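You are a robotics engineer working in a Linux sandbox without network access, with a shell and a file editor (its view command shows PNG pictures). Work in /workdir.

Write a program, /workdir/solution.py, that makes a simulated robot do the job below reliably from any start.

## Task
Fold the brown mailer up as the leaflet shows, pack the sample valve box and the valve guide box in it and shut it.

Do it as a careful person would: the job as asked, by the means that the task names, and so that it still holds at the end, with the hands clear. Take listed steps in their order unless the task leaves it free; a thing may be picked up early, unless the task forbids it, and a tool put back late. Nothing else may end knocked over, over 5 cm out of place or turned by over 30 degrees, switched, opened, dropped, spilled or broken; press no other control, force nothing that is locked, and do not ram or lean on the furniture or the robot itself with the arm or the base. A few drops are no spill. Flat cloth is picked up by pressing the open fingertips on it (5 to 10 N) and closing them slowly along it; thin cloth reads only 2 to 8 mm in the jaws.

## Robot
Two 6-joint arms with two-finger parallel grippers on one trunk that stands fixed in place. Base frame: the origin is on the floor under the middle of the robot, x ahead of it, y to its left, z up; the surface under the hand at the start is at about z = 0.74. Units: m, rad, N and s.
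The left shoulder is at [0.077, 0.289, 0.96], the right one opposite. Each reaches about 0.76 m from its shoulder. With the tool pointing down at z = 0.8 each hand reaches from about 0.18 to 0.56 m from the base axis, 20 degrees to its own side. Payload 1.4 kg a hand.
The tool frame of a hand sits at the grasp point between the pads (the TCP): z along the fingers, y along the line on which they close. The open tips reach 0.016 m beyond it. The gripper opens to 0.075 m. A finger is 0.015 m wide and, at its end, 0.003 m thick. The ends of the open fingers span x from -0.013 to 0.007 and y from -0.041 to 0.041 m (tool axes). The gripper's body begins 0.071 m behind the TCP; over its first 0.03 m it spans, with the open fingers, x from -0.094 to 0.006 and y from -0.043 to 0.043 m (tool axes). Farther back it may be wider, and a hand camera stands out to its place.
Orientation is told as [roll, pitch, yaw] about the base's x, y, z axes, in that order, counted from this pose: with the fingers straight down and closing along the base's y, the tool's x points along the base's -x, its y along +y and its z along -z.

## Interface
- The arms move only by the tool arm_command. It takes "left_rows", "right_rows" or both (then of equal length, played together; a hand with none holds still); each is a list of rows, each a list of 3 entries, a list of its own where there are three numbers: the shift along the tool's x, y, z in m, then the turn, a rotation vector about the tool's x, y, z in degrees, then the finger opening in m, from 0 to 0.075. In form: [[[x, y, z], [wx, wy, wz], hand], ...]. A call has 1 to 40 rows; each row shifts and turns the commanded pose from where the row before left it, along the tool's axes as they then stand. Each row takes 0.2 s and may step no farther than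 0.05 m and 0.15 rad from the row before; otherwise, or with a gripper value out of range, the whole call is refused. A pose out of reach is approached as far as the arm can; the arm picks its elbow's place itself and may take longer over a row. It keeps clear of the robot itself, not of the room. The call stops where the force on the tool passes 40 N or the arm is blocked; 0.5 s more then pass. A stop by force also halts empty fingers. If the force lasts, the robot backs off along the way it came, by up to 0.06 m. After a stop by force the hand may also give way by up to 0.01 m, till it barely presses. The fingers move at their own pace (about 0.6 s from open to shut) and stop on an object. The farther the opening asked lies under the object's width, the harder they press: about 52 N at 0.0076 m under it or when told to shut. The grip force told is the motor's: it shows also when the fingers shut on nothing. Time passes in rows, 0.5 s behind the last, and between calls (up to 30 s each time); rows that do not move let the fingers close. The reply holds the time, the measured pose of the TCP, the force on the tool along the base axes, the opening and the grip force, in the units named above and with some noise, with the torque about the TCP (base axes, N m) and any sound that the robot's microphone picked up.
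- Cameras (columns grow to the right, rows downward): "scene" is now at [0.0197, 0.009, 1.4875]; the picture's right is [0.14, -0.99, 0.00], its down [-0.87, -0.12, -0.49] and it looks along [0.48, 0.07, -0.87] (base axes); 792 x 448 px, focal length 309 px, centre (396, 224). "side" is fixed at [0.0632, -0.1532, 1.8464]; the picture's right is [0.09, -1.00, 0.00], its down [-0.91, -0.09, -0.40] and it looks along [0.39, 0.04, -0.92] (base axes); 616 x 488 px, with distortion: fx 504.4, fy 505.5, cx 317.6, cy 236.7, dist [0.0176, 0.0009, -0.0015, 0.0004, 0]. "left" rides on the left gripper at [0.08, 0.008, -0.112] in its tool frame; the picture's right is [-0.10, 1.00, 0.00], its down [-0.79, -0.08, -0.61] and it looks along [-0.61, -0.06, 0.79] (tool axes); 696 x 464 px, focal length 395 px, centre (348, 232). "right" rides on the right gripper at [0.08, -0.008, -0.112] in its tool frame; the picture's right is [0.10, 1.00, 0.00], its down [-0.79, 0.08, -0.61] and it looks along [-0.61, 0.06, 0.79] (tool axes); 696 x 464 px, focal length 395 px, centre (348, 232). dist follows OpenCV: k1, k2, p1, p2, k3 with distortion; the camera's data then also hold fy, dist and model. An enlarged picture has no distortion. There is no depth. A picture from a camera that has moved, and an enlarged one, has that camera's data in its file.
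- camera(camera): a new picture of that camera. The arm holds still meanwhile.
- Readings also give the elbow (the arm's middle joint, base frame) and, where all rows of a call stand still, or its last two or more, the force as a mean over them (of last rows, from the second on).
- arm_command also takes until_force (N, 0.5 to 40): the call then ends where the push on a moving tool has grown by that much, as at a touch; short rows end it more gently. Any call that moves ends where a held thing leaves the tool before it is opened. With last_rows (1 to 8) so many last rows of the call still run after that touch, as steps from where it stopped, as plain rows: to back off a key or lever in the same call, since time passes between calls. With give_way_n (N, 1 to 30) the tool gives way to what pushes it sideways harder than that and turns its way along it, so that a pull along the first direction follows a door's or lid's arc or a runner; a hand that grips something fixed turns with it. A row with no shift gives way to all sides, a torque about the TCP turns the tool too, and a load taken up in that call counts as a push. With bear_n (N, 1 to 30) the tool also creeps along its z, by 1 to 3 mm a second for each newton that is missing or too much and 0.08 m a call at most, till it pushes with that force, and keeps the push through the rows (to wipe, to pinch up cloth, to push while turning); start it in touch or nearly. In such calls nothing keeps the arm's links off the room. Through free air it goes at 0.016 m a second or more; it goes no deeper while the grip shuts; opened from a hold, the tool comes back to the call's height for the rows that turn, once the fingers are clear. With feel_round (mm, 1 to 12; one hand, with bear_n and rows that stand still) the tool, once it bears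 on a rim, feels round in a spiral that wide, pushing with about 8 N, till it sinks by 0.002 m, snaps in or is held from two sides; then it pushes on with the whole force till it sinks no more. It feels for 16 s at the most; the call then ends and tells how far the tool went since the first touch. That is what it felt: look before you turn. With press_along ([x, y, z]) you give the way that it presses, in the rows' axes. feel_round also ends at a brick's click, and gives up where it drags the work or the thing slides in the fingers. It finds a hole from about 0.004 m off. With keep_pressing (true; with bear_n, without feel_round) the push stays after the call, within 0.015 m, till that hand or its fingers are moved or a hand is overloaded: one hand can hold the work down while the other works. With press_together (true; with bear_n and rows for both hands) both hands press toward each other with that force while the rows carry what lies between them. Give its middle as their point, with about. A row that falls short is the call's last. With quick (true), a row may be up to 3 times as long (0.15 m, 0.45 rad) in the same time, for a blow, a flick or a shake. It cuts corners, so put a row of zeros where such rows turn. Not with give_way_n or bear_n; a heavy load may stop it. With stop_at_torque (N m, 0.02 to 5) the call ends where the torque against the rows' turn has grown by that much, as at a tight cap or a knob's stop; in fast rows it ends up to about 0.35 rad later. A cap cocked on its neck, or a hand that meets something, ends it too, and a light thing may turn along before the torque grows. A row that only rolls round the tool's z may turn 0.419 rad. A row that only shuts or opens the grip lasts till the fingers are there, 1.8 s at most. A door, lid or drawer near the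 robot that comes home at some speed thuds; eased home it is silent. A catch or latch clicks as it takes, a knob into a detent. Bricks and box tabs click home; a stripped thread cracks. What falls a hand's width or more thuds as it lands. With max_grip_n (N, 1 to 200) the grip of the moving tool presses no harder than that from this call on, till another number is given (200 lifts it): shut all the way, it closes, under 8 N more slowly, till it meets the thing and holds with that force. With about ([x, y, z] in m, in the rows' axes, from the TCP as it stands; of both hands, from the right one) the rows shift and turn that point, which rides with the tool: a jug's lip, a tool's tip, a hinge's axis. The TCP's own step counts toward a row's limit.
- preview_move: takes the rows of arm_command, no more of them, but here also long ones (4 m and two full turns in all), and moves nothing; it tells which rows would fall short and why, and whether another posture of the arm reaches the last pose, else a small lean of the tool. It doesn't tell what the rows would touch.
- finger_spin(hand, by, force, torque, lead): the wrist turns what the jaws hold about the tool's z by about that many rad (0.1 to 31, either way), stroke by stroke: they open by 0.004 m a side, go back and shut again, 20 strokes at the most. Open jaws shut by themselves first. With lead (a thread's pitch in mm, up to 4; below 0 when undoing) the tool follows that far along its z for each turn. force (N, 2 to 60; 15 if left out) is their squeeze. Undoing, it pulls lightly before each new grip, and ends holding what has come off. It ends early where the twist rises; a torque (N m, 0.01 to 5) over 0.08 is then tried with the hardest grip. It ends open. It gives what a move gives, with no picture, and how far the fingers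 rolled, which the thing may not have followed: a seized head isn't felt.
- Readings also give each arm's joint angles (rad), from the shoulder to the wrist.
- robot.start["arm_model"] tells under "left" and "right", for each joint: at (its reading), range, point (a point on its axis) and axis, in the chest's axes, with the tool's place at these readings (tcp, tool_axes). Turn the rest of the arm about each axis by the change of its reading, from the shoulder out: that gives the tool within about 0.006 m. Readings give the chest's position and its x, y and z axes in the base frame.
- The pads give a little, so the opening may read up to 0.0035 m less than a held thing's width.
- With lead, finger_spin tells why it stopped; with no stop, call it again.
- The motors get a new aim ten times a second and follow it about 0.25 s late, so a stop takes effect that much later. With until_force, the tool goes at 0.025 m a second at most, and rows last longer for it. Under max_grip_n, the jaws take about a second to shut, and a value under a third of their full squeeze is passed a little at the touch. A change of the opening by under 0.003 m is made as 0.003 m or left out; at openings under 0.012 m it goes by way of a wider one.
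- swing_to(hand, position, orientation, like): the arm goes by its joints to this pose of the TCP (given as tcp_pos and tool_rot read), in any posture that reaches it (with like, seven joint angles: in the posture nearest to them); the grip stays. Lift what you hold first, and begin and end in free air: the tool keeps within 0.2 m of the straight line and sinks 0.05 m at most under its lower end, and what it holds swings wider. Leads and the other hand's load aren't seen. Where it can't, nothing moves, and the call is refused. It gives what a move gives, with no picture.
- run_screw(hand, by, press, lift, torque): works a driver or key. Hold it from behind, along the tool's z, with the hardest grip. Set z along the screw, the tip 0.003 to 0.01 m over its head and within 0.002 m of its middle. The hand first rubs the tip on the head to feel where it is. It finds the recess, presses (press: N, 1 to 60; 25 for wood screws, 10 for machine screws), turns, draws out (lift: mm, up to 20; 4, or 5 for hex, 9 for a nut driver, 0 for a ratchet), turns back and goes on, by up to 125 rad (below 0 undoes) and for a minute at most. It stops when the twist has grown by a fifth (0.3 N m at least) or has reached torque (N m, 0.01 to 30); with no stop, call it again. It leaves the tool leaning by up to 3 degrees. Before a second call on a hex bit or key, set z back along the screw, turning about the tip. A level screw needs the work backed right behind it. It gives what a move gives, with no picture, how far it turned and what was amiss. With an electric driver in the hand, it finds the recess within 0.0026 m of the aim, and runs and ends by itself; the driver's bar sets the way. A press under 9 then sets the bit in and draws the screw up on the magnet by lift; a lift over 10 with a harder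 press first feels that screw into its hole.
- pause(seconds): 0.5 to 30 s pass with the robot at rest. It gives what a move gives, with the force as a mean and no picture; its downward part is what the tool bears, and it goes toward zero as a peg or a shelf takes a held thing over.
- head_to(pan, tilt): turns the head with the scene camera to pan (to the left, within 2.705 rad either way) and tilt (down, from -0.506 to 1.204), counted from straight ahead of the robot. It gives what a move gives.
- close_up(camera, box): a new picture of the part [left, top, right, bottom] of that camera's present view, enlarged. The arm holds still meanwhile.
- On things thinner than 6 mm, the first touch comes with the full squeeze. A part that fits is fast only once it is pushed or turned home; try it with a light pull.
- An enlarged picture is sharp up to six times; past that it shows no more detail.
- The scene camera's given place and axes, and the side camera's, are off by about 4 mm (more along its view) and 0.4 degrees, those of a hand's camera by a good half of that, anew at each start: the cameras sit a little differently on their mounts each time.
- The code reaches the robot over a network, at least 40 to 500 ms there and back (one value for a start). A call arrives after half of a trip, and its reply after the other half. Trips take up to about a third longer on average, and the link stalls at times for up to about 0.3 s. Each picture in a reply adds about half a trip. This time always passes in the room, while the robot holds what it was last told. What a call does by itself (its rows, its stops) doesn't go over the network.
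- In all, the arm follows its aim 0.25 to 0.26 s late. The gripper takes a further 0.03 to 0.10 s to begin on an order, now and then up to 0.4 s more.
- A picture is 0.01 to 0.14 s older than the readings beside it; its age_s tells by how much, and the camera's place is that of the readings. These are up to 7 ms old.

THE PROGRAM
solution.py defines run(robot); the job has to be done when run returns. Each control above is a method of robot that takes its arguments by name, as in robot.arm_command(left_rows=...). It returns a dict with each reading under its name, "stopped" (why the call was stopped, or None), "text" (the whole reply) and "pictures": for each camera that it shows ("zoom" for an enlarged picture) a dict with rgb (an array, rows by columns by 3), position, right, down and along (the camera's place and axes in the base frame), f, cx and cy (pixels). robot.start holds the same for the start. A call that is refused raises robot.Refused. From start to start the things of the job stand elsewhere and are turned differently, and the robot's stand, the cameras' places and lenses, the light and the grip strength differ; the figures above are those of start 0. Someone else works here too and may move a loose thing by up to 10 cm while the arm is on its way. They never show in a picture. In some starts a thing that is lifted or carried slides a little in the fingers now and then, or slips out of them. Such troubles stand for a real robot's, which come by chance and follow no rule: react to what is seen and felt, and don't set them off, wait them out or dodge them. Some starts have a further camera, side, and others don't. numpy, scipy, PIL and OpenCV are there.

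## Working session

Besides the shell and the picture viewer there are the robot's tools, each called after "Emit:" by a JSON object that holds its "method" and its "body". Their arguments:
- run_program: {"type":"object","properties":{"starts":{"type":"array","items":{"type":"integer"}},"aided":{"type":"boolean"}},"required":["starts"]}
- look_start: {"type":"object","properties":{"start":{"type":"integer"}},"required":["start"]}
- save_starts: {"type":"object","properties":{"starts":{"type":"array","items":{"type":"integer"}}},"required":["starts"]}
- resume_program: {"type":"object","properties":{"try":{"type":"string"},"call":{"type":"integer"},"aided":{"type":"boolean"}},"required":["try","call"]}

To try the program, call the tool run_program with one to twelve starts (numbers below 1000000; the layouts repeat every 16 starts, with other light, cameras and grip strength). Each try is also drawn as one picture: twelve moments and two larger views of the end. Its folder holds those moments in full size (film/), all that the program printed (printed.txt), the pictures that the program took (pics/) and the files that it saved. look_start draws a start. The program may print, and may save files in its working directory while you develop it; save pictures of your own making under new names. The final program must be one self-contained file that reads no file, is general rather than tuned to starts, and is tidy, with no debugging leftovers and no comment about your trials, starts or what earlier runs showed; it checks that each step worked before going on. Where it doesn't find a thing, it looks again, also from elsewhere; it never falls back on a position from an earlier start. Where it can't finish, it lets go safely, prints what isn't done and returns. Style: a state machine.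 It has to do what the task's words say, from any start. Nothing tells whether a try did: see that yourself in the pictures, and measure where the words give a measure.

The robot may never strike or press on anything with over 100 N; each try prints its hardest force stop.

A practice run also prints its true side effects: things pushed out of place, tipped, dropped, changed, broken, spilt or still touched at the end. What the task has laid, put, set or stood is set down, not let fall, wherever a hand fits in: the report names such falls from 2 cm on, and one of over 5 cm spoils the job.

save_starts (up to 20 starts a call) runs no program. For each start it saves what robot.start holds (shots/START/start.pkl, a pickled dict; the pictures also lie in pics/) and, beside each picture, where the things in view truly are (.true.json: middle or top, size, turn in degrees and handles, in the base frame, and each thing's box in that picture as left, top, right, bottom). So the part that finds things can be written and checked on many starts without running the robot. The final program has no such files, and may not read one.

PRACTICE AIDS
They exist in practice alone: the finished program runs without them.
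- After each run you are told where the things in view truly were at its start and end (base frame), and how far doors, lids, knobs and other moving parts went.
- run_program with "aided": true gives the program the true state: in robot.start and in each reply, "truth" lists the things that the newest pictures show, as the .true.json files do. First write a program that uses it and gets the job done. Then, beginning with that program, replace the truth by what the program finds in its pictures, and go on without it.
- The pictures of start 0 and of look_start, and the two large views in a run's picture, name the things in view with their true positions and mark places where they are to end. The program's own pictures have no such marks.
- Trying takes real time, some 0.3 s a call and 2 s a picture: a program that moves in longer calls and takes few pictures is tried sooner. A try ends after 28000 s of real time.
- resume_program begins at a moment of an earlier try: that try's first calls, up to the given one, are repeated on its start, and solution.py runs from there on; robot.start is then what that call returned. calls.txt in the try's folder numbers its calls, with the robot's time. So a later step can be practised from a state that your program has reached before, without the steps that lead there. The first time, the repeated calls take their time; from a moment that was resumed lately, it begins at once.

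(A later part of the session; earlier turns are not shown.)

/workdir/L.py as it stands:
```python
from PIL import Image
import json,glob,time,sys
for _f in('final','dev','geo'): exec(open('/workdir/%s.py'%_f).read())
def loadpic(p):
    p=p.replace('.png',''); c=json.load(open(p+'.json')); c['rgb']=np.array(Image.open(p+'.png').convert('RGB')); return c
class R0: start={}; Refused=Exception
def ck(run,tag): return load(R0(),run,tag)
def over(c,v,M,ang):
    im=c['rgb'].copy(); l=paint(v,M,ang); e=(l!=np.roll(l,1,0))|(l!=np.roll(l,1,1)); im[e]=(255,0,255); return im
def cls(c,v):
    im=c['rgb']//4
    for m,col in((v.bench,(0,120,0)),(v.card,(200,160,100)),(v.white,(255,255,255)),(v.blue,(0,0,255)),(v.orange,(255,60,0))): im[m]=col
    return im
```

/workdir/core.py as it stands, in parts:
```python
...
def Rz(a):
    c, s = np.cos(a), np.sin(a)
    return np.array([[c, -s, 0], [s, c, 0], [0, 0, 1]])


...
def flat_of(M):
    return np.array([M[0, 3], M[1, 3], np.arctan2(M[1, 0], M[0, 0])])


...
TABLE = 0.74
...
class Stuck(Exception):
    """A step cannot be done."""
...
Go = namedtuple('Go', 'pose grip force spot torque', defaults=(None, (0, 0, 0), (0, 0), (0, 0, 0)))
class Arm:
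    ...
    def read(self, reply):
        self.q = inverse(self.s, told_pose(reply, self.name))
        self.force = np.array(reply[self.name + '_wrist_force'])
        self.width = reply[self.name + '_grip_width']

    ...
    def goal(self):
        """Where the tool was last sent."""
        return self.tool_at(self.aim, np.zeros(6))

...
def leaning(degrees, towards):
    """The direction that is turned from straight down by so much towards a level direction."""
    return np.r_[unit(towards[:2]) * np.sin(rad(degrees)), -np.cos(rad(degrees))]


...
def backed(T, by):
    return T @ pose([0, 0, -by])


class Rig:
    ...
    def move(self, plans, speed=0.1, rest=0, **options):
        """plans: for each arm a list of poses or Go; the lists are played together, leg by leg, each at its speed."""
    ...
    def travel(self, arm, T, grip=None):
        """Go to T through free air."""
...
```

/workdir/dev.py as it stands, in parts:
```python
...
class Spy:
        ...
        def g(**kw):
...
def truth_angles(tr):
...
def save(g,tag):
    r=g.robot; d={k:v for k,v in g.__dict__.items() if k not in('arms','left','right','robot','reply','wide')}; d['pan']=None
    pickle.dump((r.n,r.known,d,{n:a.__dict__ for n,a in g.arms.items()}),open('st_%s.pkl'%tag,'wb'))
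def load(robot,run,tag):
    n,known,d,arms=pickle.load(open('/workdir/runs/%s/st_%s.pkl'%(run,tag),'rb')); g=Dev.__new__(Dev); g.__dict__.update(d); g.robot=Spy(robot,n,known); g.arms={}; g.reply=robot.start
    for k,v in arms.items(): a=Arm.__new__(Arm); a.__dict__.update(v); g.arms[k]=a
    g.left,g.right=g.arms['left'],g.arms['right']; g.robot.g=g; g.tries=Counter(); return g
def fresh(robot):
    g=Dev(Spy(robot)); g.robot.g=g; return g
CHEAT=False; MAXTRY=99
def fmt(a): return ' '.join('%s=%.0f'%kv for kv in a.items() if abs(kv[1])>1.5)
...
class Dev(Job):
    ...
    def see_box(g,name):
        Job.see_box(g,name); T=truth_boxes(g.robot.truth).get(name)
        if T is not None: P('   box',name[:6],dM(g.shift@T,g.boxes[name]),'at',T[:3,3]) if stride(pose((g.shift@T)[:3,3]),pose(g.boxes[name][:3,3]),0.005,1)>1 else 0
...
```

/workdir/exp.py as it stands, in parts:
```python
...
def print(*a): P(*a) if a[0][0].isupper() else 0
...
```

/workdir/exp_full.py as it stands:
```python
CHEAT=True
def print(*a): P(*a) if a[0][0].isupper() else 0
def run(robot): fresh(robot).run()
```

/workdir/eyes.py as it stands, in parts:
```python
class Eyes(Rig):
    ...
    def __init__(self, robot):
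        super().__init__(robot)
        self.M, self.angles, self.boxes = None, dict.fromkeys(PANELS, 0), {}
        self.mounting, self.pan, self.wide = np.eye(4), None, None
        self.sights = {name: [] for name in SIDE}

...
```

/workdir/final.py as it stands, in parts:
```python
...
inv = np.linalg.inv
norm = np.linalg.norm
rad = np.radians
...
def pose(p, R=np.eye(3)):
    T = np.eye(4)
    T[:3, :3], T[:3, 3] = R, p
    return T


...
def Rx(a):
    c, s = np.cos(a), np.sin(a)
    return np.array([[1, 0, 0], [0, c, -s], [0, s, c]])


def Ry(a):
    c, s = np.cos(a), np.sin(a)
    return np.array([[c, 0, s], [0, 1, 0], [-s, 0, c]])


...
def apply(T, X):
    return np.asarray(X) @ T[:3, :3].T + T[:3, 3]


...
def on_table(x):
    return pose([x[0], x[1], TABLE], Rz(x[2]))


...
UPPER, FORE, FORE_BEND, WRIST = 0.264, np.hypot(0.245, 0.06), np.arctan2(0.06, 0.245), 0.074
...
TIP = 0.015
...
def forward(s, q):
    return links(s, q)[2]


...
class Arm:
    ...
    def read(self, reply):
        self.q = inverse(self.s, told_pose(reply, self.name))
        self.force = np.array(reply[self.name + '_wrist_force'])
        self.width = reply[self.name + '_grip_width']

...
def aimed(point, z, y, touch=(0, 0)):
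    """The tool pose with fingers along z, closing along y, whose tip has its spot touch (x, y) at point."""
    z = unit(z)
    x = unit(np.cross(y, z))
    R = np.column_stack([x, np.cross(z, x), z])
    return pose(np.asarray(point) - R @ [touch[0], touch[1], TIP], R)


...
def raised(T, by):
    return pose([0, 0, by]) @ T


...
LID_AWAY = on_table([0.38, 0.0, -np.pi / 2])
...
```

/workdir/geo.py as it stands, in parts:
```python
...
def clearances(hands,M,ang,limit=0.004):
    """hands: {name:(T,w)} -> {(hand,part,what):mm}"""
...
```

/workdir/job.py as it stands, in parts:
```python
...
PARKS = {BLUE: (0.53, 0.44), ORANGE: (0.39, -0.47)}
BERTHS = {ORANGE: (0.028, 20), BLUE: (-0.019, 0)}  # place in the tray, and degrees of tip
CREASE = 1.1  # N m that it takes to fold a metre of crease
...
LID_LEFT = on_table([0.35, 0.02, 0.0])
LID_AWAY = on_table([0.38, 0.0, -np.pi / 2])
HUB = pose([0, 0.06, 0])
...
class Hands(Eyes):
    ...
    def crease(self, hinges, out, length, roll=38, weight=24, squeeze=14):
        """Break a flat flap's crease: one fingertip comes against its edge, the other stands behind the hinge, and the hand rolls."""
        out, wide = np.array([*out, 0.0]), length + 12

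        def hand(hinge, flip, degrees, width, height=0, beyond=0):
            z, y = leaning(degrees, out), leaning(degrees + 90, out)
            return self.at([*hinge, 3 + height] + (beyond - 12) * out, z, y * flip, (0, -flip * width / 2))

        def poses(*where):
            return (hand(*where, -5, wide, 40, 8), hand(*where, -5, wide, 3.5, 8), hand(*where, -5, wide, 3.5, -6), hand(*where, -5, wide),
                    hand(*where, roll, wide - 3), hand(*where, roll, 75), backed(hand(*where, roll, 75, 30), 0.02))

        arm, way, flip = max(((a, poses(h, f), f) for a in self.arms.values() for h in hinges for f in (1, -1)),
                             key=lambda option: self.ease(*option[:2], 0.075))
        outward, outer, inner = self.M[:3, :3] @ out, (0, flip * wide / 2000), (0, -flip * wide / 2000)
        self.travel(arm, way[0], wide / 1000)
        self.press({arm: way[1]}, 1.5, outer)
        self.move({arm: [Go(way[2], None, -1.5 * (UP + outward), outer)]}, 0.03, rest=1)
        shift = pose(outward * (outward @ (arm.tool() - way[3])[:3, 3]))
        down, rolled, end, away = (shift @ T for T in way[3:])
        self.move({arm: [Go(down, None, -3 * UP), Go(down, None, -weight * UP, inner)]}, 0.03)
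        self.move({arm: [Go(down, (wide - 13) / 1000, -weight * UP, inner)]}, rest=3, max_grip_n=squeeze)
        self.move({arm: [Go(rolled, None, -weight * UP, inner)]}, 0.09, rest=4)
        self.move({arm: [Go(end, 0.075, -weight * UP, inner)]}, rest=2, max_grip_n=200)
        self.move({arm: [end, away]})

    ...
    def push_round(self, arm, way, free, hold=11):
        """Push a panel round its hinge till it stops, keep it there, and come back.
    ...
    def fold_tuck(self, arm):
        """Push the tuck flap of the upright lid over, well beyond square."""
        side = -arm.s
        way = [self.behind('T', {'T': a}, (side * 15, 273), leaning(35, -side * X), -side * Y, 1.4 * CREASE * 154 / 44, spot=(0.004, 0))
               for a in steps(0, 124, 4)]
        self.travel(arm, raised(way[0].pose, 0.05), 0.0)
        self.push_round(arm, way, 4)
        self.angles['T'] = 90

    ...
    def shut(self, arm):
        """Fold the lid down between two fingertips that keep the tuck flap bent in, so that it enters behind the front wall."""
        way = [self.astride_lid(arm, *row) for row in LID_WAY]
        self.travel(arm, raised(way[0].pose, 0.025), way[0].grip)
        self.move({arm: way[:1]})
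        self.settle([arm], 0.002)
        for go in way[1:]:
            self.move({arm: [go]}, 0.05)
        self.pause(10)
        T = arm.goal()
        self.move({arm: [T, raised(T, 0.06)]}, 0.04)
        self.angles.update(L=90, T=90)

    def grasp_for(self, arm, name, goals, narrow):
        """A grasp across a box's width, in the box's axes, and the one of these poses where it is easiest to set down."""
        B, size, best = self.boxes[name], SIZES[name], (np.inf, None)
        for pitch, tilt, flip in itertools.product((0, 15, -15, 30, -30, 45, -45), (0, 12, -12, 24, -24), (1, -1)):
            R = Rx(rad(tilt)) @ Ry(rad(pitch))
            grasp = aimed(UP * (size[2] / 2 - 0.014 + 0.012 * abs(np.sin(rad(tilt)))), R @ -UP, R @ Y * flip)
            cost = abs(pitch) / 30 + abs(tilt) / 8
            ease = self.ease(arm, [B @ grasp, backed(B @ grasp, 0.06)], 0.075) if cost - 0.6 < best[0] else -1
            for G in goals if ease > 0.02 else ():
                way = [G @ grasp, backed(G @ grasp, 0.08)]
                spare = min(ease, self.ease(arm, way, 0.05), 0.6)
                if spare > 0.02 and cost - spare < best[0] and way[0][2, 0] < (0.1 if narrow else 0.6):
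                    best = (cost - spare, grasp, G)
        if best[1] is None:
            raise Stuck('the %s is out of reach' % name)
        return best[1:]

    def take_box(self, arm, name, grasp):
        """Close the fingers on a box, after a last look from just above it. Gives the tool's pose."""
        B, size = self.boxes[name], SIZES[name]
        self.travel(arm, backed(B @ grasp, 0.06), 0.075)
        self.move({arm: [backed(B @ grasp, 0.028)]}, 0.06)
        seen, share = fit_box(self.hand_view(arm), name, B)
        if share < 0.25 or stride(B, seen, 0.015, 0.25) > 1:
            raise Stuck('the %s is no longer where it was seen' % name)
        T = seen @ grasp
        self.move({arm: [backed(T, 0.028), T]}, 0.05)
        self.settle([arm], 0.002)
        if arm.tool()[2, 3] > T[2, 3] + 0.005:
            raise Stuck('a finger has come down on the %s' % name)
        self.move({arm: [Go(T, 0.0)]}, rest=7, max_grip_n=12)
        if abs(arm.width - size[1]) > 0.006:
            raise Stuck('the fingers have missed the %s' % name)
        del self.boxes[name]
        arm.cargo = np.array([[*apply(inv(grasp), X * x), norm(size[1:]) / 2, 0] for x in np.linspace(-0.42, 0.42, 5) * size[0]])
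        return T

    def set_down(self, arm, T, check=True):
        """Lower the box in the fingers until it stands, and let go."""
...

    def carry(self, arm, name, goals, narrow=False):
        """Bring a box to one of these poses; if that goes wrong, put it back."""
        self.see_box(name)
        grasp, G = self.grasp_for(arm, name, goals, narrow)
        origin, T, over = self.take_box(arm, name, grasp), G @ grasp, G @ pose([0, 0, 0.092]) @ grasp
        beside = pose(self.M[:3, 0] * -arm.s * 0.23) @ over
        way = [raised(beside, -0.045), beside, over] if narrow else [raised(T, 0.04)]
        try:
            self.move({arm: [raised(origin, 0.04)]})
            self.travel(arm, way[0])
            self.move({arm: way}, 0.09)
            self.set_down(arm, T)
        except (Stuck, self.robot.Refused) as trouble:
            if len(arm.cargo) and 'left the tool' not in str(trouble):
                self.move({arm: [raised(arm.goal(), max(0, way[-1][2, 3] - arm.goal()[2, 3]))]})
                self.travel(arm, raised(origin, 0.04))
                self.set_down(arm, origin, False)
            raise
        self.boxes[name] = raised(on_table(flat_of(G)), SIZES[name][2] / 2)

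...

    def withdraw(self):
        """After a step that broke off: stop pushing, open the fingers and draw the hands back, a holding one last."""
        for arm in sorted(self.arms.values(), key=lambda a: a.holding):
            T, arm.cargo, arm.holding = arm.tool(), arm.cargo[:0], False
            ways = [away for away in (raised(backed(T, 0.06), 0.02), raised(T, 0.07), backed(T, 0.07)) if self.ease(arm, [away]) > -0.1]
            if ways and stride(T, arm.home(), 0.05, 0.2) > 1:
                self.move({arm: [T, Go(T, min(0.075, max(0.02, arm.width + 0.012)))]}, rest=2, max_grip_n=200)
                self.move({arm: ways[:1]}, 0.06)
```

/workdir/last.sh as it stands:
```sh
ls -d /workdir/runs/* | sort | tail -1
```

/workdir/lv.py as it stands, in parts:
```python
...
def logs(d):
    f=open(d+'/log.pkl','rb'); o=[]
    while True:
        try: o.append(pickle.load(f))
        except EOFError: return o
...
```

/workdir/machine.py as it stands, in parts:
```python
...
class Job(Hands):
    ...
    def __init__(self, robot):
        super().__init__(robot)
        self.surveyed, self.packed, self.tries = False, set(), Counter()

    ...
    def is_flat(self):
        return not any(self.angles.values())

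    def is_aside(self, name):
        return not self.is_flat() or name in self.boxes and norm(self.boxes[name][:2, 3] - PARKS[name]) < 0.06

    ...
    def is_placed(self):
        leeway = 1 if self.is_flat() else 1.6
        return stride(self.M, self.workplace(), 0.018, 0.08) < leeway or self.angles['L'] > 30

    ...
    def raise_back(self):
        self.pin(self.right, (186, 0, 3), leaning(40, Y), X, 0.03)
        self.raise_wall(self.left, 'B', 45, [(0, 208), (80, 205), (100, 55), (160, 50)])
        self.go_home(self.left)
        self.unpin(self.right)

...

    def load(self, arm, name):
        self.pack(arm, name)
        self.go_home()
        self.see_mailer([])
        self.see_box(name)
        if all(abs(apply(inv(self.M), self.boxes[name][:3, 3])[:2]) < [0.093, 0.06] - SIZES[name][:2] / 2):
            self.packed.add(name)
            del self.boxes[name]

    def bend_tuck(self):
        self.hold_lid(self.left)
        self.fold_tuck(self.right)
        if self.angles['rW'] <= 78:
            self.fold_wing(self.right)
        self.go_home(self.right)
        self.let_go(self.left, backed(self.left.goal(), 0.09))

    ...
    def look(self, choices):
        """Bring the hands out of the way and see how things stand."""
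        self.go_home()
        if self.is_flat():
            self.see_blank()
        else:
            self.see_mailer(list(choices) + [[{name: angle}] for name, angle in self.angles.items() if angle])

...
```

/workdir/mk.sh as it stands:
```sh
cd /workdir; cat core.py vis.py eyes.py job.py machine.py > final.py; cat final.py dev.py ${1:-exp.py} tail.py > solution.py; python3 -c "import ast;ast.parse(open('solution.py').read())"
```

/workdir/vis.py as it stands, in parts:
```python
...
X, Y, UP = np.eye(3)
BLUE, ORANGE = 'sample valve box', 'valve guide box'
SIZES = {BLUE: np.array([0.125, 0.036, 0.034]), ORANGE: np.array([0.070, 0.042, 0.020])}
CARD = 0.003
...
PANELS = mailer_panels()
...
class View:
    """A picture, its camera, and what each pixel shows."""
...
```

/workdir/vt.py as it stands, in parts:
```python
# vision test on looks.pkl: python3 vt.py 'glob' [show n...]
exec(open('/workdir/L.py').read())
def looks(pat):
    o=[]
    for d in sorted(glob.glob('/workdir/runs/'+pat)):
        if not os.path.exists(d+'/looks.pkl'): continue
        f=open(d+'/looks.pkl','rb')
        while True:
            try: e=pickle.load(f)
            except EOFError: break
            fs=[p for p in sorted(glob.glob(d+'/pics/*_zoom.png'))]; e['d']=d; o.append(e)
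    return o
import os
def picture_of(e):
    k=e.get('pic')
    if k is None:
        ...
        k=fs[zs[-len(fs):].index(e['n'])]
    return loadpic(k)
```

```bash
cd /workdir; python3 lv.py 058_9 175 183 F l; echo;  python3 lv.py 058_9 189 195 F l; echo; python3 lv.py 058_9 215 221 F l; echo; python3 lv.py 058_4 181 186 F l; echo;  python3 lv.py 058_1 181 187 F l; cat > /tmp/q.py <<'E'
exec(open('/workdir/lv.py').read().split("if __name__")[0])
for run,ns in(('9',(177,178,179,180,181)),('9',(216,217,218,219,220)),('4',(181,182,183,184,185))):
    E={e['n']:e for e in logs('/workdir/runs/058_start'+run)}
    for n in ns:
        e=E[n]; T,w,G,F,ff=e['hands']['left']; U=inv(e['M'])@T
        print(run,n,'tips',*[(apply(U,[0,s*w/2,TIP])*1e3).round(1) for s in(1,-1)],'z',U[:3,2].round(2),'x',U[:3,0].round(2))
E
python3 /tmp/q.py
```

```text
175 press<c L(-36,-91,12) e-1,-2,2 F0,0,0 w75.0/0 F=0 M 0,0,0 
176 press<c L(-35,-91,10) e0,-1,-1 F-1,2,1 w75.0/0 F=0 M 0,0,0 
177 press<c L(-35,-90,5) e0,0,2 F1,-2,2 w75.0/0 F=0 M 0,0,0 
178 crease L(-34,-80,4) e1,-4,1 F1,-2,2 w75.0/0 F=0 M 0,0,0 
179 crease L(-34,-83,1) e1,-3,1 F-3,8,26 w74.2/0 F=0 M 0,0,0 
180 crease L(-34,-89,0) e1,-8,0 F-1,2,26 w62.8/3 F=0 M 0,0,0 
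181 crease L(-36,-74,19) e-1,-3,-6 F0,-3,20 w60.7/0 F=0 M 0,0,0 
182 crease L(-34,-79,24) e0,-6,-2 F-1,-2,21 w73.3/0 F=0 M 0,0,0 
183 crease L(-41,-60,70) e-5,0,-1 F0,0,-2 w74.7/0 F=0 M 0,1,0 

189 press<c L(-37,-90,10) e-2,0,0 F0,1,-1 w74.7/0 F=0 M 0,0,0 
190 press<c L(-35,-91,5) e0,-1,1 F1,-1,3 w74.7/0 F=0 M 0,0,0 
191 crease L(-35,-82,3) e0,-5,0 F-1,-1,1 w74.8/0 F=0 M 0,0,0 
192 crease L(-34,-84,1) e1,-3,1 F-3,8,26 w74.0/0 F=0 M 0,0,0 
193 crease L(-34,-89,0) e1,-8,0 F-2,6,24 w63.1/0 F=0 M 0,-1,0 
194 crease L(-36,-75,20) e-1,-3,-5 F0,-3,20 w62.2/0 F=0 M 0,-1,0 
195 crease L(-34,-80,25) e1,-6,-2 F0,-1,21 w73.6/0 F=0 M 0,-1,0 

215 press<c L(-34,-90,9) e1,0,-2 F3,-4,0 w74.7/0 F=0 M 0,0,0 
216 press<c L(-36,-89,5) e-1,1,1 F-2,2,1 w74.7/0 F=0 M 0,0,0 
217 crease L(-36,-80,4) e-1,-4,1 F2,-4,2 w74.8/1 F=-0 M 0,0,0 
218 crease L(-36,-84,1) e-1,-3,1 F-2,7,26 w74.0/0 F=-0 M 0,0,0 
219 crease L(-36,-88,0) e-1,-7,0 F0,2,26 w63.4/9 F=0 M 0,0,0 
220 crease L(-37,-74,19) e-2,-3,-6 F0,-5,20 w61.6/0 F=42 M 0,0,0 
221 crease L(-35,-79,24) e0,-6,-2 F-1,-1,21 w73.3/0 F=17 M 0,0,0 

181 press<c L(-35,-92,4) e0,-2,1 F1,0,4 w74.9/0 F=0 M 0,0,0 
182 crease L(-34,-82,3) e1,-6,0 F0,-3,2 w74.9/0 F=0 M 0,0,0 
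183 crease L(-34,-85,0) e1,-3,0 F-1,8,25 w74.2/0 F=0 M 0,0,0 
184 crease L(-34,-90,-1) e1,-8,-1 F0,2,25 w63.0/8 F=0 M 0,-2,0 
185 crease L(-38,-76,18) e-3,-3,-7 F1,-6,17 w59.8/0 F=14 M 0,-2,0 
186 crease L(-36,-81,24) e-2,-7,-3 F0,-3,18 w73.6/0 F=14 M 0,-2,0 

181 press<c L(-36,-89,9) e-1,0,-1 F2,-1,-1 w74.9/0 F=0 M 0,0,0 
182 press<c L(-34,-91,3) e1,-1,0 F0,1,2 w74.9/0 F=0 M 0,0,0 
183 crease L(-32,-81,3) e2,-5,-1 F1,-3,1 w74.9/0 F=0 M 0,0,0 
184 crease L(-33,-84,-1) e2,-3,-1 F-2,5,24 w74.2/0 F=0 M 0,0,0 
185 crease L(-33,-88,-1) e2,-7,-1 F0,0,26 w65.2/14 F=0 M 0,0,0 
186 crease L(-36,-74,18) e-1,-3,-7 F0,-3,18 w61.2/0 F=16 M 1,3,0 
187 crease L(-35,-79,23) e0,-6,-3 F-1,-2,20 w73.4/0 F=16 M 1,3,0 
9 177 tips [-35.1 -52.7   8. ] [ -35.1 -127.4    1.5] z [ 0.    0.09 -1.  ] x [-1.  0. -0.]
9 178 tips [-33.9 -42.8   6.6] [ -34.  -117.6    1. ] z [ 0.01  0.08 -1.  ] x [-1.    0.   -0.01]
9 179 tips [-34.2 -46.3   3.7] [ -34.5 -120.4   -1.4] z [-0.01  0.07 -1.  ] x [-1.    0.    0.01]
9 180 tips [-34.1 -57.2   1.1] [ -34.5 -120.    -1.6] z [-0.01  0.04 -1.  ] x [-1.    0.01  0.01]
9 181 tips [-35.4 -49.8   0.4] [-36.4 -97.9  37.4] z [ 0.02 -0.61 -0.79] x [-1.    0.   -0.02]
9 216 tips [-36.3 -51.3   8. ] [ -36.  -125.7    1.3] z [-0.    0.09 -1.  ] x [-1. -0.  0.]
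9 217 tips [-35.7 -43.1   6.7] [ -35.8 -117.7    1.3] z [ 0.01  0.07 -1.  ] x [-1.    0.   -0.01]
9 218 tips [-35.7 -46.7   3.2] [ -36.2 -120.5   -1.2] z [-0.01  0.06 -1.  ] x [-1.    0.01  0.01]
9 219 tips [-35.9 -56.6   1.4] [ -36.4 -120.    -1.2] z [-0.01  0.04 -1.  ] x [-1.    0.01  0.01]
9 220 tips [-36.5 -49.6   0.6] [-36.8 -98.4  38.2] z [ 0.01 -0.61 -0.79] x [-1.   -0.   -0.01]
4 181 tips [-35.1 -54.4   7.3] [ -34.6 -129.     0.8] z [ 0.    0.09 -1.  ] x [-1.   -0.01 -0.01]
4 182 tips [-34.3 -44.8   5.2] [ -34.2 -119.5    0.3] z [ 0.01  0.07 -1.  ] x [-1.   -0.   -0.01]
4 183 tips [-34.3 -48.3   2.4] [ -34.  -122.3   -2.7] z [-0.01  0.07 -1.  ] x [-1.   -0.    0.01]
4 184 tips [-34.8 -58.6   0.1] [ -34.2 -121.5   -2.6] z [-0.02  0.04 -1.  ] x [-1.   -0.01  0.02]
4 185 tips [-38.1 -51.9  -0.3] [-38.2 -99.4  36.1] z [ 0.01 -0.61 -0.79] x [-1.   -0.   -0.01]
```

```bash
cd /workdir; cat > /tmp/q.py <<'E'
exec(open('/workdir/lv.py').read().split("if __name__")[0])
for d in sorted(glob.glob('/workdir/runs/05[58]_*')):
    E=logs(d)
    for i,e in enumerate(E):
        if e['tag']=='crease' and E[i-1]['tag'].startswith('press'):
            h=min(e['hands'],key=lambda k:e['hands'][k][0][2,3]); o=[]
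            U0=inv(e['M'])@e['hands'][h][0]; sg=np.sign(U0[1,3]); edge=-119.5 if sg<0 else 285
            for f in E[i:i+4]:
                T,w,G,F,ff=f['hands'][h]; U=inv(f['M'])@T; tips=sorted([(apply(U,[0,s*w/2,TIP])*1e3) for s in(1,-1)],key=lambda p:sg*p[1])
                tq=f['M'][:3,:3].T@f['raw'][h][3]; Fm=f['M'][:3,:3].T@F
                o.append('i%.0f/%.1f o%.1f/%.1f g%d'%(sg*(tips[0][1]-edge),tips[0][2],sg*(tips[1][1]-edge),tips[1][2],ff)+(' cop%d fy%d'%(sg*(tq[0]-0.015*Fm[1])/Fm[2]*1e3,sg*Fm[1]) if Fm[2]>10 and len(o)<3 else ''))
            print(d[-8:],h[0],'F' if sg<0 else 'T',' | '.join(o),'->',round(truth_angles(E[min(i+8,len(E)-1)]['truth'])['F' if sg<0 else 'T']))
E
python3 /tmp/q.py
```

```text
5_start0 l F i-78/6.1 o-2.8/-0.1 g0 | i-75/-1.2 o-0.2/-3.1 g0 cop-42 fy1 | i-75/-1.2 o-0.8/-3.1 g10 cop-40 fy0 | i-80/-1.7 o-26.7/37.9 g0 -> 4
5_start0 l F i-79/6.0 o-3.9/0.3 g0 | i-76/-1.1 o-1.4/-2.7 g0 cop-44 fy2 | i-76/-1.2 o-2.0/-2.9 g12 cop-40 fy1 | i-80/-1.7 o-28.4/36.8 g0 -> 7
5_start0 l T i-75/6.8 o-5.2/0.3 g1 | i-73/-0.2 o-3.5/-2.2 g0 cop-38 fy0 | i-73/-0.1 o-4.0/-2.1 g10 cop-36 fy0 | i-72/0.6 o-24.6/37.6 g3 -> 20
5_start2 l F i-78/6.6 o-3.6/0.4 g0 | i-76/-1.1 o-1.4/-3.1 g0 cop-46 fy2 | i-76/-1.4 o-2.1/-3.4 g11 cop-41 fy1 | i-80/-1.8 o-25.8/38.3 g0 -> 5
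5_start2 l F i-78/6.4 o-2.8/0.1 g0 | i-77/-1.7 o-1.9/-4.1 g0 cop-37 fy0 | i-76/-1.5 o-2.4/-4.0 g12 cop-39 fy0 | i-77/-0.9 o-24.6/38.3 g0 -> 20
5_start2 l T i-75/6.8 o-8.7/0.6 g1 | i-73/-0.2 o-6.2/-1.7 g0 cop-36 fy0 | i-73/0.0 o-7.4/-1.7 g11 cop-37 fy0 | i-71/0.5 o-25.6/37.1 g0 -> 14
5_start8 l F i-75/5.8 o-0.4/0.6 g1 | i-73/0.5 o1.7/-1.5 g0 cop-42 fy1 | i-72/0.6 o0.3/-1.3 g14 cop-43 fy2 | i-79/-0.3 o-26.7/38.1 g0 -> 7
5_start8 l T i-76/7.0 o-6.9/0.7 g0 | i-74/1.8 o-4.6/-0.2 g0 cop-38 fy1 | i-74/1.9 o-5.0/-0.2 g11 cop-38 fy1 | i-75/1.8 o-28.0/38.5 g5 -> 20
8_start1 l F i-76/5.4 o-1.3/-0.1 g0 | i-72/1.3 o1.6/-3.2 g0 cop34 fy-4 | i-64/-0.1 o1.1/-2.8 g14 cop-17 fy0 | i-69/-1.0 o-20.9/36.5 g0 -> 16
8_start1 l T i-73/5.9 o-5.7/-0.2 g0 | i-70/0.0 o-1.3/-2.4 g0 cop33 fy-7 | i-64/0.2 o-1.7/-2.1 g12 cop0 fy-2 | i-65/0.8 o-22.7/34.4 g4 -> 18
8_start3 l F i-79/5.6 o-4.4/-0.2 g0 | i-74/1.7 o-0.7/-2.7 g0 cop39 fy-7 | i-66/0.3 o-1.4/-2.4 g10 cop-10 fy-3 | i-72/-0.5 o-24.9/37.2 g0 -> 15
8_start3 l T i-77/6.3 o-10.5/-0.3 g0 | i-75/0.7 o-6.5/-1.7 g0 cop22 fy-4 | i-74/0.7 o-7.0/-1.7 g9 cop5 fy-2 | i-75/1.0 o-31.5/34.2 g5 -> 19
8_start4 l F i-75/5.2 o0.0/0.3 g0 | i-71/2.4 o2.8/-2.7 g0 cop37 fy-8 | i-61/0.1 o2.0/-2.6 g8 cop-13 fy-1 | i-68/-0.3 o-20.1/36.1 g0 -> 14
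8_start4 l T i-76/5.9 o-9.3/0.1 g0 | i-71/0.5 o-4.9/-1.7 g0 cop-4 fy0 | i-71/0.5 o-5.6/-1.6 g12 cop-15 fy0 | i-70/1.1 o-28.0/35.4 g4 -> 18
8_start5 l F i-78/5.7 o-3.1/0.0 g0 | i-74/-1.9 o0.9/-5.4 g0 cop30 fy-3 | i-65/-2.4 o0.5/-5.2 g12 cop-14 fy-1 | i-73/-3.1 o-22.6/34.8 g4 -> 17
8_start5 l T i-76/6.7 o-9.2/0.1 g0 | i-71/-1.2 o-4.5/-3.4 g0 cop-3 fy-3 | i-70/-1.3 o-4.9/-3.4 g12 cop-4 fy-2 | i-72/-0.1 o-29.5/33.8 g0 -> 18
8_start7 l F i-82/6.7 o-7.0/0.3 g1 | i-78/0.9 o-3.6/-2.9 g0 cop35 fy-5 | i-71/-0.2 o-4.3/-3.0 g13 cop-27 fy0 | i-77/-0.8 o-28.9/36.4 g0 -> 16
8_start7 l T i-75/6.5 o-7.9/0.7 g1 | i-70/0.9 o-3.6/-1.2 g0 cop0 fy-3 | i-70/0.8 o-3.9/-1.3 g12 cop-9 fy-1 | i-70/1.5 o-27.3/36.0 g4 -> 18
8_start9 l F i-77/6.6 o-1.9/1.0 g0 | i-73/3.7 o0.9/-1.4 g0 cop38 fy-7 | i-62/1.1 o0.5/-1.6 g3 cop2 fy-2 | i-70/0.4 o-21.6/37.4 g0 -> 0
8_start9 l F i-75/6.0 o-0.7/0.8 g0 | i-72/3.8 o1.7/-1.5 g0 cop36 fy-7 | i-62/1.2 o1.4/-1.5 g0 cop30 fy-5 | i-69/0.6 o-19.5/38.6 g0 -> 0
8_start9 l F i-76/6.8 o-1.5/1.3 g0 | i-73/3.6 o1.3/-1.4 g0 cop35 fy-7 | i-62/1.4 o0.6/-1.3 g2 cop3 fy-4 | i-69/0.7 o-20.5/37.8 g0 -> 0
8_start9 l F i-76/6.7 o-1.8/1.3 g1 | i-73/3.2 o1.0/-1.2 g0 cop35 fy-7 | i-63/1.4 o0.5/-1.2 g9 cop-7 fy-2 | i-70/0.6 o-21.1/38.2 g0 -> 17
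8_start9 l T i-72/6.1 o-5.3/0.6 g1 | i-69/1.9 o-1.0/-0.4 g0 cop2 fy-4 | i-68/2.0 o-1.6/-0.2 g9 cop-1 fy-2 | i-66/2.3 o-23.5/36.7 g4 -> 19
```

```bash
cd /workdir; cat > /tmp/q.py <<'E'
exec(open('/workdir/lv.py').read().split("if __name__")[0])
for d in sorted(glob.glob('/workdir/runs/058_*')):
    E=logs(d)
    for i,e in enumerate(E):
        if e['tag'].startswith('press<pin') and not E[i+1]['tag'].startswith('press<pin') and e['hands']['right'][0][2,3]<0.8:
            c,m,F,tq=e['raw']['right']; print(d[-7:],e['n'],'cmd',c,'lag',None if c is None else c-m,'F',F,'off %.3f'%norm((forward(-1,c)-forward(-1,m))[:3,3]) if c is not None else '', 'x',e['hands']['right'][0][:3,0].round(1))
E
python3 /tmp/q.py; python3 lv.py 058_7 240 243 F r; ls runs/055_start0 | head -30 | tr '\n' ' '; python3 lv.py 058_3 97 104 F lr
```

```text
_start1 222 cmd [ 0.465  1.446  0.756  0.895  1.091 -0.958] lag [0.003 0.147 0.047 0.109 0.112 0.004] F [0.9, 0.0, 18.9] off 0.125 x [-0.  -0.8 -0.6]
_start3 237 cmd [ 0.444  1.153  1.32   0.558  1.063 -0.914] lag [-0.004  0.12   0.068  0.135  0.109  0.008] F [0.1, 0.4, 17.9] off 0.122 x [-0.1 -0.8 -0.6]
_start4 231 cmd [ 0.428  1.304  1.062  0.763  1.101 -0.929] lag [-0.002  0.144  0.067  0.087  0.129 -0.004] F [-1.5, -0.9, 20.5] off 0.125 x [-0.  -0.8 -0.6]
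_start5 217 cmd [ 0.449  1.207  1.227  0.625  1.087 -0.911] lag [0.001 0.126 0.074 0.121 0.117 0.003] F [1.3, -1.0, 18.8] off 0.125 x [-0.1 -0.8 -0.6]
_start7 231 cmd [ 0.452  1.299  1.051  0.738  1.093 -0.935] lag [-0.002  0.144  0.052  0.158  0.135 -0.002] F [0.7, -0.7, 0.2] off 0.134 x [-0.  -0.7 -0.7]
_start7 241 cmd [ 0.453  1.299  1.06   0.738  1.092 -0.947] lag [-0.001  0.134  0.071  0.103  0.101  0.001] F [1.3, -0.5, 20.4] off 0.124 x [-0.  -0.8 -0.6]
_start9 254 cmd [ 0.441  1.319  1.026  0.766  1.106 -0.87 ] lag [-0.002  0.133  0.084  0.088  0.101 -0.006] F [-0.9, -1.2, 19.4] off 0.125 x [-0.1 -0.8 -0.6]
240 press<p R(186,0,12) e0,0,2 F-1,0,1 w29.9/0 F=85 M 0,0,0 
241 press<p R(182,-4,0) e-4,-3,-3 F1,0,20 w29.9/0 F=85 M 0,1,1 
calls.txt film film.png log.pkl looks.pkl out.txt pics printed.txt solution.py st_0.pkl st_108.pkl st_121.pkl st_131.pkl st_14.pkl st_160.pkl st_189.pkl st_203.pkl st_217.pkl st_235.pkl st_256.pkl st_267.pkl st_289.pkl st_301.pkl st_31.pkl st_323.pkl st_343.pkl st_379.pkl st_417.pkl st_49.pkl st_72.pkl 97 press<s L(2,253,8) e2,-2,-2 F-3,-3,0 w0.0/38 R(195,-3,9) e0,-2,-1 F1,0,0 w0.0/42 F=0 M 0,0,0 
98 press<s L(-2,251,3) e-2,-3,-7 F-2,-3,0 w0.0/37 R(197,-2,9) e2,-2,-1 F0,-1,0 w0.0/41 F=0 M 0,0,0 
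99 press<s L(0,253,1) e0,-2,-9 F2,0,-1 w0.0/38 R(194,0,9) e-1,0,-1 F1,-1,0 w0.0/42 F=0 M 0,0,0 
100 press<s L(1,255,11) e1,0,1 F3,4,-1 w0.0/38 R(194,0,9) e-1,0,-1 F0,-1,0 w0.0/41 F=-0 M 0,0,0 
101 press<s L(1,254,0) e1,-1,-3 F-1,1,6 w0.0/38 R(194,1,3) e-1,1,0 F-1,3,2 w0.0/41 F=-0 M 0,0,0 
102 slide_b L(-213,125,3) e11,39,0 F-1,-1,0 w0.0/38 R(91,240,2) e47,-23,-1 F0,0,-1 w0.0/0 F=-0 M 0,16,56 
103 withdra L(-213,125,3) e0,0,0 F0,-1,0 w19.9/0 R(91,240,2) e1,0,0 F1,1,0 w0.0/0 F=-0 M 0,16,56 
104 withdra L(-215,119,80) e-1,-2,-3 F-1,0,-1 w19.9/0 R(90,239,2) e0,0,0 F0,-1,0 w0.0/0 F=-0 M 0,16,56 
```

```bash
cd /workdir; cat > /tmp/q.py <<'E'
exec(open('/workdir/lv.py').read().split("if __name__")[0])
E={e['n']:e for e in logs('/workdir/runs/058_start3')}
for n in(101,102,103): print(n,*[(h,E[n]['raw'][h][0],E[n]['raw'][h][1],E[n]['hands'][h][0][:3,3]) for h in('right',)])
print(open('/workdir/runs/058_start3/calls.txt').read().split('\n')[100:103])
# smallest elbow bend per tag
for d in sorted(glob.glob('/workdir/runs/058_*')):
    b={}
    for e in logs(d):
        for h in e['raw']:
            m=e['raw'][h][1]; k=e['tag'].split('<')[0]+'.'+h[0]
            if m is not None and m[2]-FORE_BEND<0.55: b[k]=min(b.get(k,9),m[2]-FORE_BEND)
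    print(d[-7:],' '.join('%s %.2f'%kv for kv in b.items()))
for d in sorted(glob.glob('/workdir/runs/058_*')):
    E=logs(d); o=[]
    for i,e in enumerate(E):
        if e['tag'].startswith('latch'):
            h=min(e['hands'],key=lambda k:e['hands'][k][0][2,3]); a=truth_angles(e['truth'])
            o.append('%d:w%.0f/%d F%d T%d'%(e['n'],e['hands'][h][1]*1e3,e['hands'][h][4],e['hands'][h][3][2],a[h[0]+'T']))
    if d[-1] in '13': print(d[-7:],' '.join(o))
E
python3 /tmp/q.py
```

```text
101 ('right', array([ 0.393,  0.261,  2.699, -0.091,  1.512,  1.385]), array([ 0.392,  0.254,  2.682, -0.156,  1.489,  1.397]), array([ 0.291, -0.151,  0.758]))
102 ('right', array([0.522, 1.176, 1.036, 0.643, 1.537, 1.512]), array([0.445, 0.948, 1.381, 0.444, 1.527, 1.501]), array([ 0.522, -0.031,  0.756]))
103 ('right', array([0.445, 0.948, 1.381, 0.444, 1.527, 1.501]), array([0.446, 0.949, 1.381, 0.444, 1.526, 1.5  ]), array([ 0.521, -0.031,  0.756]))
['101 185.4 s arm_command', '102 190.7 s arm_command', '103 192.6 s arm_command']
_start1 travel.l 0.25 learn_arm.l 0.42 travel.r 0.10 learn_arm.r 0.44 press.r 0.30 slide_blank.r 0.40 wedge.r 0.46 raise_wall.r 0.46 unpin.r 0.16
_start3 travel.l 0.07 press.l 0.36 travel.r 0.40 learn_arm.r 0.39
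_start4 travel.l 0.16 learn_arm.l 0.16 slide_blank.r 0.52 travel.r 0.38 learn_arm.r 0.39
_start5 travel.l 0.06 learn_arm.l 0.27 set_down.l 0.44 travel.r 0.52 learn_arm.r 0.53 press.l 0.37 crease.l 0.53
_start7 travel.r 0.41 learn_arm.r 0.41 travel.l 0.19
_start9 travel.r 0.38 learn_arm.r 0.37 slide_blank.r 0.51 travel.l 0.36
_start1 320:w18/7 F5 T80 321:w18/10 F14 T79 322:w11/4 F0 T69 323:w14/0 F9 T69 324:w9/5 F7 T75 325:w9/5 F22 T85 326:w14/0 F26 T90 327:w30/0 F-1 T90 328:w3/31 F15 T0 356:w17/0 F1 T72 357:w17/1 F7 T73 358:w15/17 F13 T71 359:w10/1 F0 T75 360:w10/0 F8 T80 361:w14/0 F20 T90 362:w30/0 F-1 T90 363:w3/31 F17 T90
_start3 323:w17/0 F0 T72 324:w17/0 F8 T73 325:w14/10 F15 T69 326:w9/5 F0 T69 327:w9/4 F6 T74 328:w10/6 F19 T82 329:w14/0 F19 T85 330:w30/0 F-1 T85 331:w3/33 F21 T0 357:w17/0 F0 T73 358:w17/0 F7 T73 359:w15/18 F15 T70 360:w8/49 F0 T72 361:w8/49 F9 T72 362:w8/49 F23 T72 363:w8/50 F22 T72 364:w13/0 F24 T90 365:w13/0 F26 T90 366:w30/0 F-1 T90 367:w3/33 F16 T85
```

```bash
cd /workdir; cat > /tmp/q.py <<'E'
exec(open('/workdir/L.py').read())
ang={k:90 for k in PANELS}; ang.update(L=0,T=20,lW=0,rW=0)
for name,s,h,opts in((BLUE,1,'left',((10,-19,0,5),(8,-19,0,7),(10,-22,0,6))),(ORANGE,-1,'right',((25,28,20,0),(17,30,22,0),(15,30,24,0),(12,30,24,-3),(25,30,22,4),(20,30,25,2)))):
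  for xo,y,tip,dip in opts:
    o=[]
    for M in(on_table([0.372,0.008,rad(-91)]),on_table([0.385,0.008,rad(-91-3*s)])):
        (length,width,height)=SIZES[name]; edge=np.sign(tip)*width/2
        G=M@pose([xo/1e3,y/1e3-edge,0.003],Rx(rad(tip)))@pose([0,edge,height/2])
        R=Ry(rad(dip*s)); T=G@aimed(UP*(height/2-0.014),R@-UP,R@Y*s)
        c={}
        for dz in(0,0.02,0.04):
            for k,v in clearances({h:(raised(T,dz),width+0.009)},M,ang,0.02).items():
                if k[2] not in('table','lFE','lBE','rFE','rBE','lO','rO','lI','rI'): c[k[1][:3]+'/'+k[2]]=min(v,c.get(k[1][:3]+'/'+k[2],99))
        o.append(' '.join('%s=%d'%(k,v) for k,v in c.items() if v<(12 if not o else 12) and (not o or k[0]=='j')))
    print(name[:3],xo,y,tip,dip,':',' | '.join(o))
E
python3 /tmp/q.py
```

```text
sam 10 -19 0 5 : tip/F=6 fin/F=-2 j5/T=9 | j5/T=6 j5/rW=10
sam 8 -19 0 7 : fin/rT=11 tip/F=6 fin/F=-2 j5/rW=11 | j5/T=10 j5/rW=8
sam 10 -22 0 6 : tip/F=4 fin/F=-5 | j5/T=11 j5/rW=11
val 25 28 20 0 : tip/base=3 fin/F=6 tip/B=3 tip/L=4 fin/B=8 fin/L=5 fin/lW=7 j5/T=-5 | j5/T=-9
val 17 30 22 0 : tip/base=3 fin/F=5 fin/lT=1 tip/B=2 tip/L=2 fin/B=8 fin/L=6 fin/lW=8 bod/lT=8 j5/T=2 | j5/T=-3
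val 15 30 24 0 : tip/base=3 fin/F=3 fin/lT=1 tip/B=3 tip/L=4 fin/B=10 fin/L=8 fin/lW=9 bod/F=11 bod/lT=6 j5/T=9 | j5/T=2
val 12 30 24 -3 : tip/base=3 fin/F=2 fin/lT=2 tip/B=3 tip/L=4 fin/B=10 fin/L=8 fin/lW=10 bod/F=11 bod/lT=7 j5/T=5 | j5/T=2
val 25 30 22 4 : tip/base=3 fin/F=4 fin/lT=1 tip/B=2 tip/L=2 fin/B=7 fin/L=5 fin/lW=5 bod/lT=11 j5/T=4 | j5/L=11 j5/T=-2
val 20 30 25 2 : tip/base=3 fin/F=2 fin/lT=1 tip/B=4 tip/L=4 fin/B=11 fin/L=9 fin/lW=9 bod/F=10 bod/lT=8 | j5/T=5
```

```bash
cd /workdir; cp job.py job_ctx7.py; python3 - <<'E'
def sub(f,*pairs):
    s=open(f).read()
    for a,b in zip(pairs[::2],pairs[1::2]):
        assert s.count(a)==1,(f,a,s.count(a)); s=s.replace(a,b)
    open(f,'w').write(s)
open('sub.py','w').write('''def sub(f,*pairs):
    s=open(f).read()
    for a,b in zip(pairs[::2],pairs[1::2]):
        assert s.count(a)==1,(f,a,s.count(a)); s=s.replace(a,b)
    open(f,'w').write(s)
def between(f,a,b,new):
    s=open(f).read(); i=s.index(a); j=s.index(b,i) if b else len(s); open(f,'w').write(s[:i]+new+s[j:])
''')
exec(open('sub.py').read())
sub('core.py',"        self.force = np.array(reply[self.name + '_wrist_force'])\n        self.width = reply[self.name + '_grip_width']",
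 "        self.torque, self.width = np.array(reply[self.name + '_torque']), reply[self.name + '_grip_width']")
sub('job.py',"BERTHS = {ORANGE: (0.028, 20), BLUE: (-0.019, 0)}  # place in the tray, and degrees of tip",
 "# A box's place in the tray, and the degrees by which the hand leans away from the lid and dips its motor side.\nBERTHS = {ORANGE: (0.018, 0.0295, 23, 0), BLUE: (0.009, -0.019, 0, 6)}",
 "on_table([0.38, 0.0, -np.pi / 2])","on_table([0.372, 0.008, rad(-91)])",
 "self.travel(arm, raised(way[0].pose, 0.05), 0.0)\n        self.push_round(arm, way, 4)","self.travel(arm, backed(way[0].pose, 0.05), 0.0)\n        self.push_round(arm, way, 4)",
 "self.travel(arm, raised(way[0].pose, 0.025), way[0].grip)","self.travel(arm, backed(way[0].pose, 0.03), way[0].grip)",
 """        self.move({arm: [Go(down, None, -3 * UP), Go(down, None, -weight * UP, inner)]}, 0.03)
""","""        self.move({arm: [Go(down, None, -3 * UP)]}, 0.03)
        for degrees in range(5):
            level = between(down, rolled, degrees / (roll + 5))
            self.move({arm: [Go(level, None, -weight * UP, inner)]}, 0.03)
            if np.cross(UP, arm.torque) @ outward < 0.012 * weight:  # the inner fingertip bears its share
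                break
""","self.move({arm: [Go(down, (wide - 13) / 1000,","self.move({arm: [Go(level, (wide - 13) / 1000,")
between('job.py',"    def grasp_for(","    def take_box(",'''    def grasp_for(self, arm, name, goals, dips, tilts):
        """A grasp across a box's width, in the box's axes, and the one of these poses where it is easiest to set down; or None."""
        B, size, options = self.boxes[name], SIZES[name], []
        for dip, tilt, flip in itertools.product(dips, tilts, (1, -1)):
            R = Rx(rad(tilt)) @ Ry(rad(dip * flip))
            grasp = aimed(UP * (size[2] / 2 - 0.014 + 0.012 * abs(np.sin(rad(tilt)))), R @ -UP, R @ Y * flip)
            ease = self.ease(arm, [B @ grasp, backed(B @ grasp, 0.06)], 0.075)
            for G in goals if ease > 0.02 else ():
                spare = min(ease, self.ease(arm, [G @ grasp, backed(G @ grasp, 0.08)], 0.05), 0.6)
                if spare > 0.02:
                    options.append((abs(dip) / 30 + abs(tilt) / 8 - spare, grasp, G))
        return min(options, key=lambda option: option[0])[1:] if options else None

''')
between('job.py',"    def carry(","    def withdraw(",'''    def carry(self, arm, name, plan, rise):
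        """Bring a box to the plan's pose, coming in so high over it; if that goes wrong, put it back."""
        if plan is None:
            raise Stuck('the %s is out of reach' % name)
        grasp, G = plan
        origin, T = self.take_box(arm, name, grasp), G @ grasp
        over = G @ pose([0, 0, rise]) @ grasp
        beside = pose(self.M[:3, 0] * -arm.s * 0.23) @ over
        way = [raised(beside, -0.045), beside, over] if rise > 0.05 else [over]
        try:
            self.move({arm: [raised(origin, 0.04)]})
            self.travel(arm, way[0])
            self.move({arm: way}, 0.09)
            self.set_down(arm, T)
        except (Stuck, self.robot.Refused) as trouble:
            if len(arm.cargo) and 'left the tool' not in str(trouble):
                self.move({arm: [raised(arm.goal(), max(0, over[2, 3] - arm.goal()[2, 3]))]})
                self.travel(arm, raised(origin, 0.04))
                self.set_down(arm, origin, False)
            raise
        self.boxes[name] = raised(on_table(flat_of(G)), SIZES[name][2] / 2)

    def is_parked(self, name):
        return name in self.boxes and norm(self.boxes[name][:2, 3] - PARKS[name]) < 0.04 and abs(self.boxes[name][0, 0]) < 0.45

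    def park(self, arm, name):
        """Set a box aside, lying along the bench if the grasp allows it."""
        self.see_box(name)
        goals = [pose([*PARKS[name], TABLE + SIZES[name][2] / 2], Rz(a)) for a in np.arange(0, 2 * np.pi, np.pi / 8)]
        leans = (0, 15, -15, 30, -30, -45), (0, 12, -12, 24, -24)
        self.carry(arm, name, self.grasp_for(arm, name, goals[4::8], *leans) or self.grasp_for(arm, name, goals, *leans), 0.04)

    def pack(self, arm, name):
        """Set a box into the tray, clear of the one that is in it, and tipped about its length so that the hand clears the lid."""
        (_, width, height), (x, y, tip, dip) = SIZES[name], BERTHS[name]
        for other, B in self.packed.items():
            y = max(y - 0.004, min(y, B[1, 3] - (width + SIZES[other][1]) / 2 - 0.005))
        edge = np.sign(tip) * width / 2
        G = self.M @ pose([x, y - edge, CARD], Rx(rad(tip))) @ pose([0, edge, height / 2])
        self.carry(arm, name, self.grasp_for(arm, name, [G, G @ pose([0, 0, 0], Rz(np.pi))], [dip], [0]), 0.092)

''')
sub('eyes.py',"self.M, self.angles, self.boxes = None, dict.fromkeys(PANELS, 0), {}","self.M, self.angles = None, dict.fromkeys(PANELS, 0)\n        self.boxes, self.packed = {}, {}  # the poses of the boxes on the bench, and of those in the mailer in its axes")
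sub('machine.py',"self.surveyed, self.packed, self.tries = False, set(), Counter()","self.surveyed, self.tries = False, Counter()",
 "return not self.is_flat() or name in self.boxes and norm(self.boxes[name][:2, 3] - PARKS[name]) < 0.06","return self.is_parked(name) or not self.is_flat()",
 "leeway = 1 if self.is_flat() else 1.6","leeway = 1 if self.is_flat() or self.angles['B'] > 55 else 1.6",
 "leaning(40, Y), X, 0.03)","leaning(40, Y), X, 0.03, 18)")
between('machine.py',"    def load(","    def bend_tuck(",'''    def load(self, arm, name):
        self.see_box(name)
        if not self.is_inside(name):
            if not self.is_parked(name):
                return self.park(arm, name)
            self.pack(arm, name)
            self.look([])
            self.see_box(name)
        if self.is_inside(name):
            self.packed[name] = inv(self.M) @ self.boxes.pop(name)

    def is_inside(self, name):
        return all(abs(apply(inv(self.M), self.boxes[name][:3, 3])[:2]) < [0.093, 0.06] - SIZES[name][:2] / 2)

''')
sub('dev.py',"g.tries=Counter(); return g","g.tries=Counter()\n    if isinstance(g.packed,set): g.packed={k:pose([0.02,0.025,0.013]) for k in g.packed}\n    return g")
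E
grep -n "\.force" core.py job.py eyes.py machine.py | grep -v "go.force\|way\[" ; sh mk.sh exp_full.py;  for n in 4 10; do (timeout 280 python3 fake.py $n 2>&1 | grep -E "BROKE|EXC|Not done|folded|Error|aside|pack" | cut -c1-200 | sed "s/^/$n: /") ; done
```

```text
4: 195 pack the valve guide box:  (372 8 -91) t0
4: 212 pack the sample valve box:  (372 8 -91) t0
4: The mailer is folded, packed and shut.
10: 199 pack the valve guide box:  (372 8 -91) t0
10: 216 pack the sample valve box:  (372 8 -91) t0
10: The mailer is folded, packed and shut.
```

```bash
cd /workdir
cat > /tmp/q.py <<'E'
exec(open('/workdir/vt.py').read())
E=looks('058_*'); print(len(E)); ims=[]
for e in E:
    k=(e['d'][-1],e['n'])
    if e['d'][-1]=='4' and 195<e['n']<250 or e['d'][-1]=='9' and (262<e['n']<275 or 325<e['n']<336):
        c=picture_of(e); v=View(c,e['mounting']); print(k,c['rgb'].shape,fmt(e['angles'])); ims+=[over(c,v,e['M'],e['angles']),cls(c,v)]
ims=[cv2.resize(i,(400,int(400*i.shape[0]/i.shape[1]))) for i in ims]; H=max(i.shape[0] for i in ims); ims=[np.pad(i,((0,H-i.shape[0]),(0,0),(0,0))) for i in ims]
while len(ims)%4: ims.append(ims[0]*0)
Image.fromarray(np.vstack([np.hstack(ims[k:k+4]) for k in range(0,len(ims),4)])).save('/tmp/a.png')
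E
python3 /tmp/q.py
```

```text
107
('4', 209) (448, 792, 3) rFE=-9 F=86 lFE=-9
('4', 225) (448, 792, 3) rFE=-9 F=86 lFE=-9 T=18
('4', 246) (448, 792, 3) rFE=-9 F=86 lFE=-9 B=85 lBE=-7 rBE=-7 T=20
('9', 274) (448, 792, 3) F=86 lBE=-7 lFE=-10 rFE=-10 B=85 rBE=-7 T=20
('9', 334) (448, 792, 3) F=87 lBE=89 lFE=89 rFE=89 B=70 rBE=90 T=20
```

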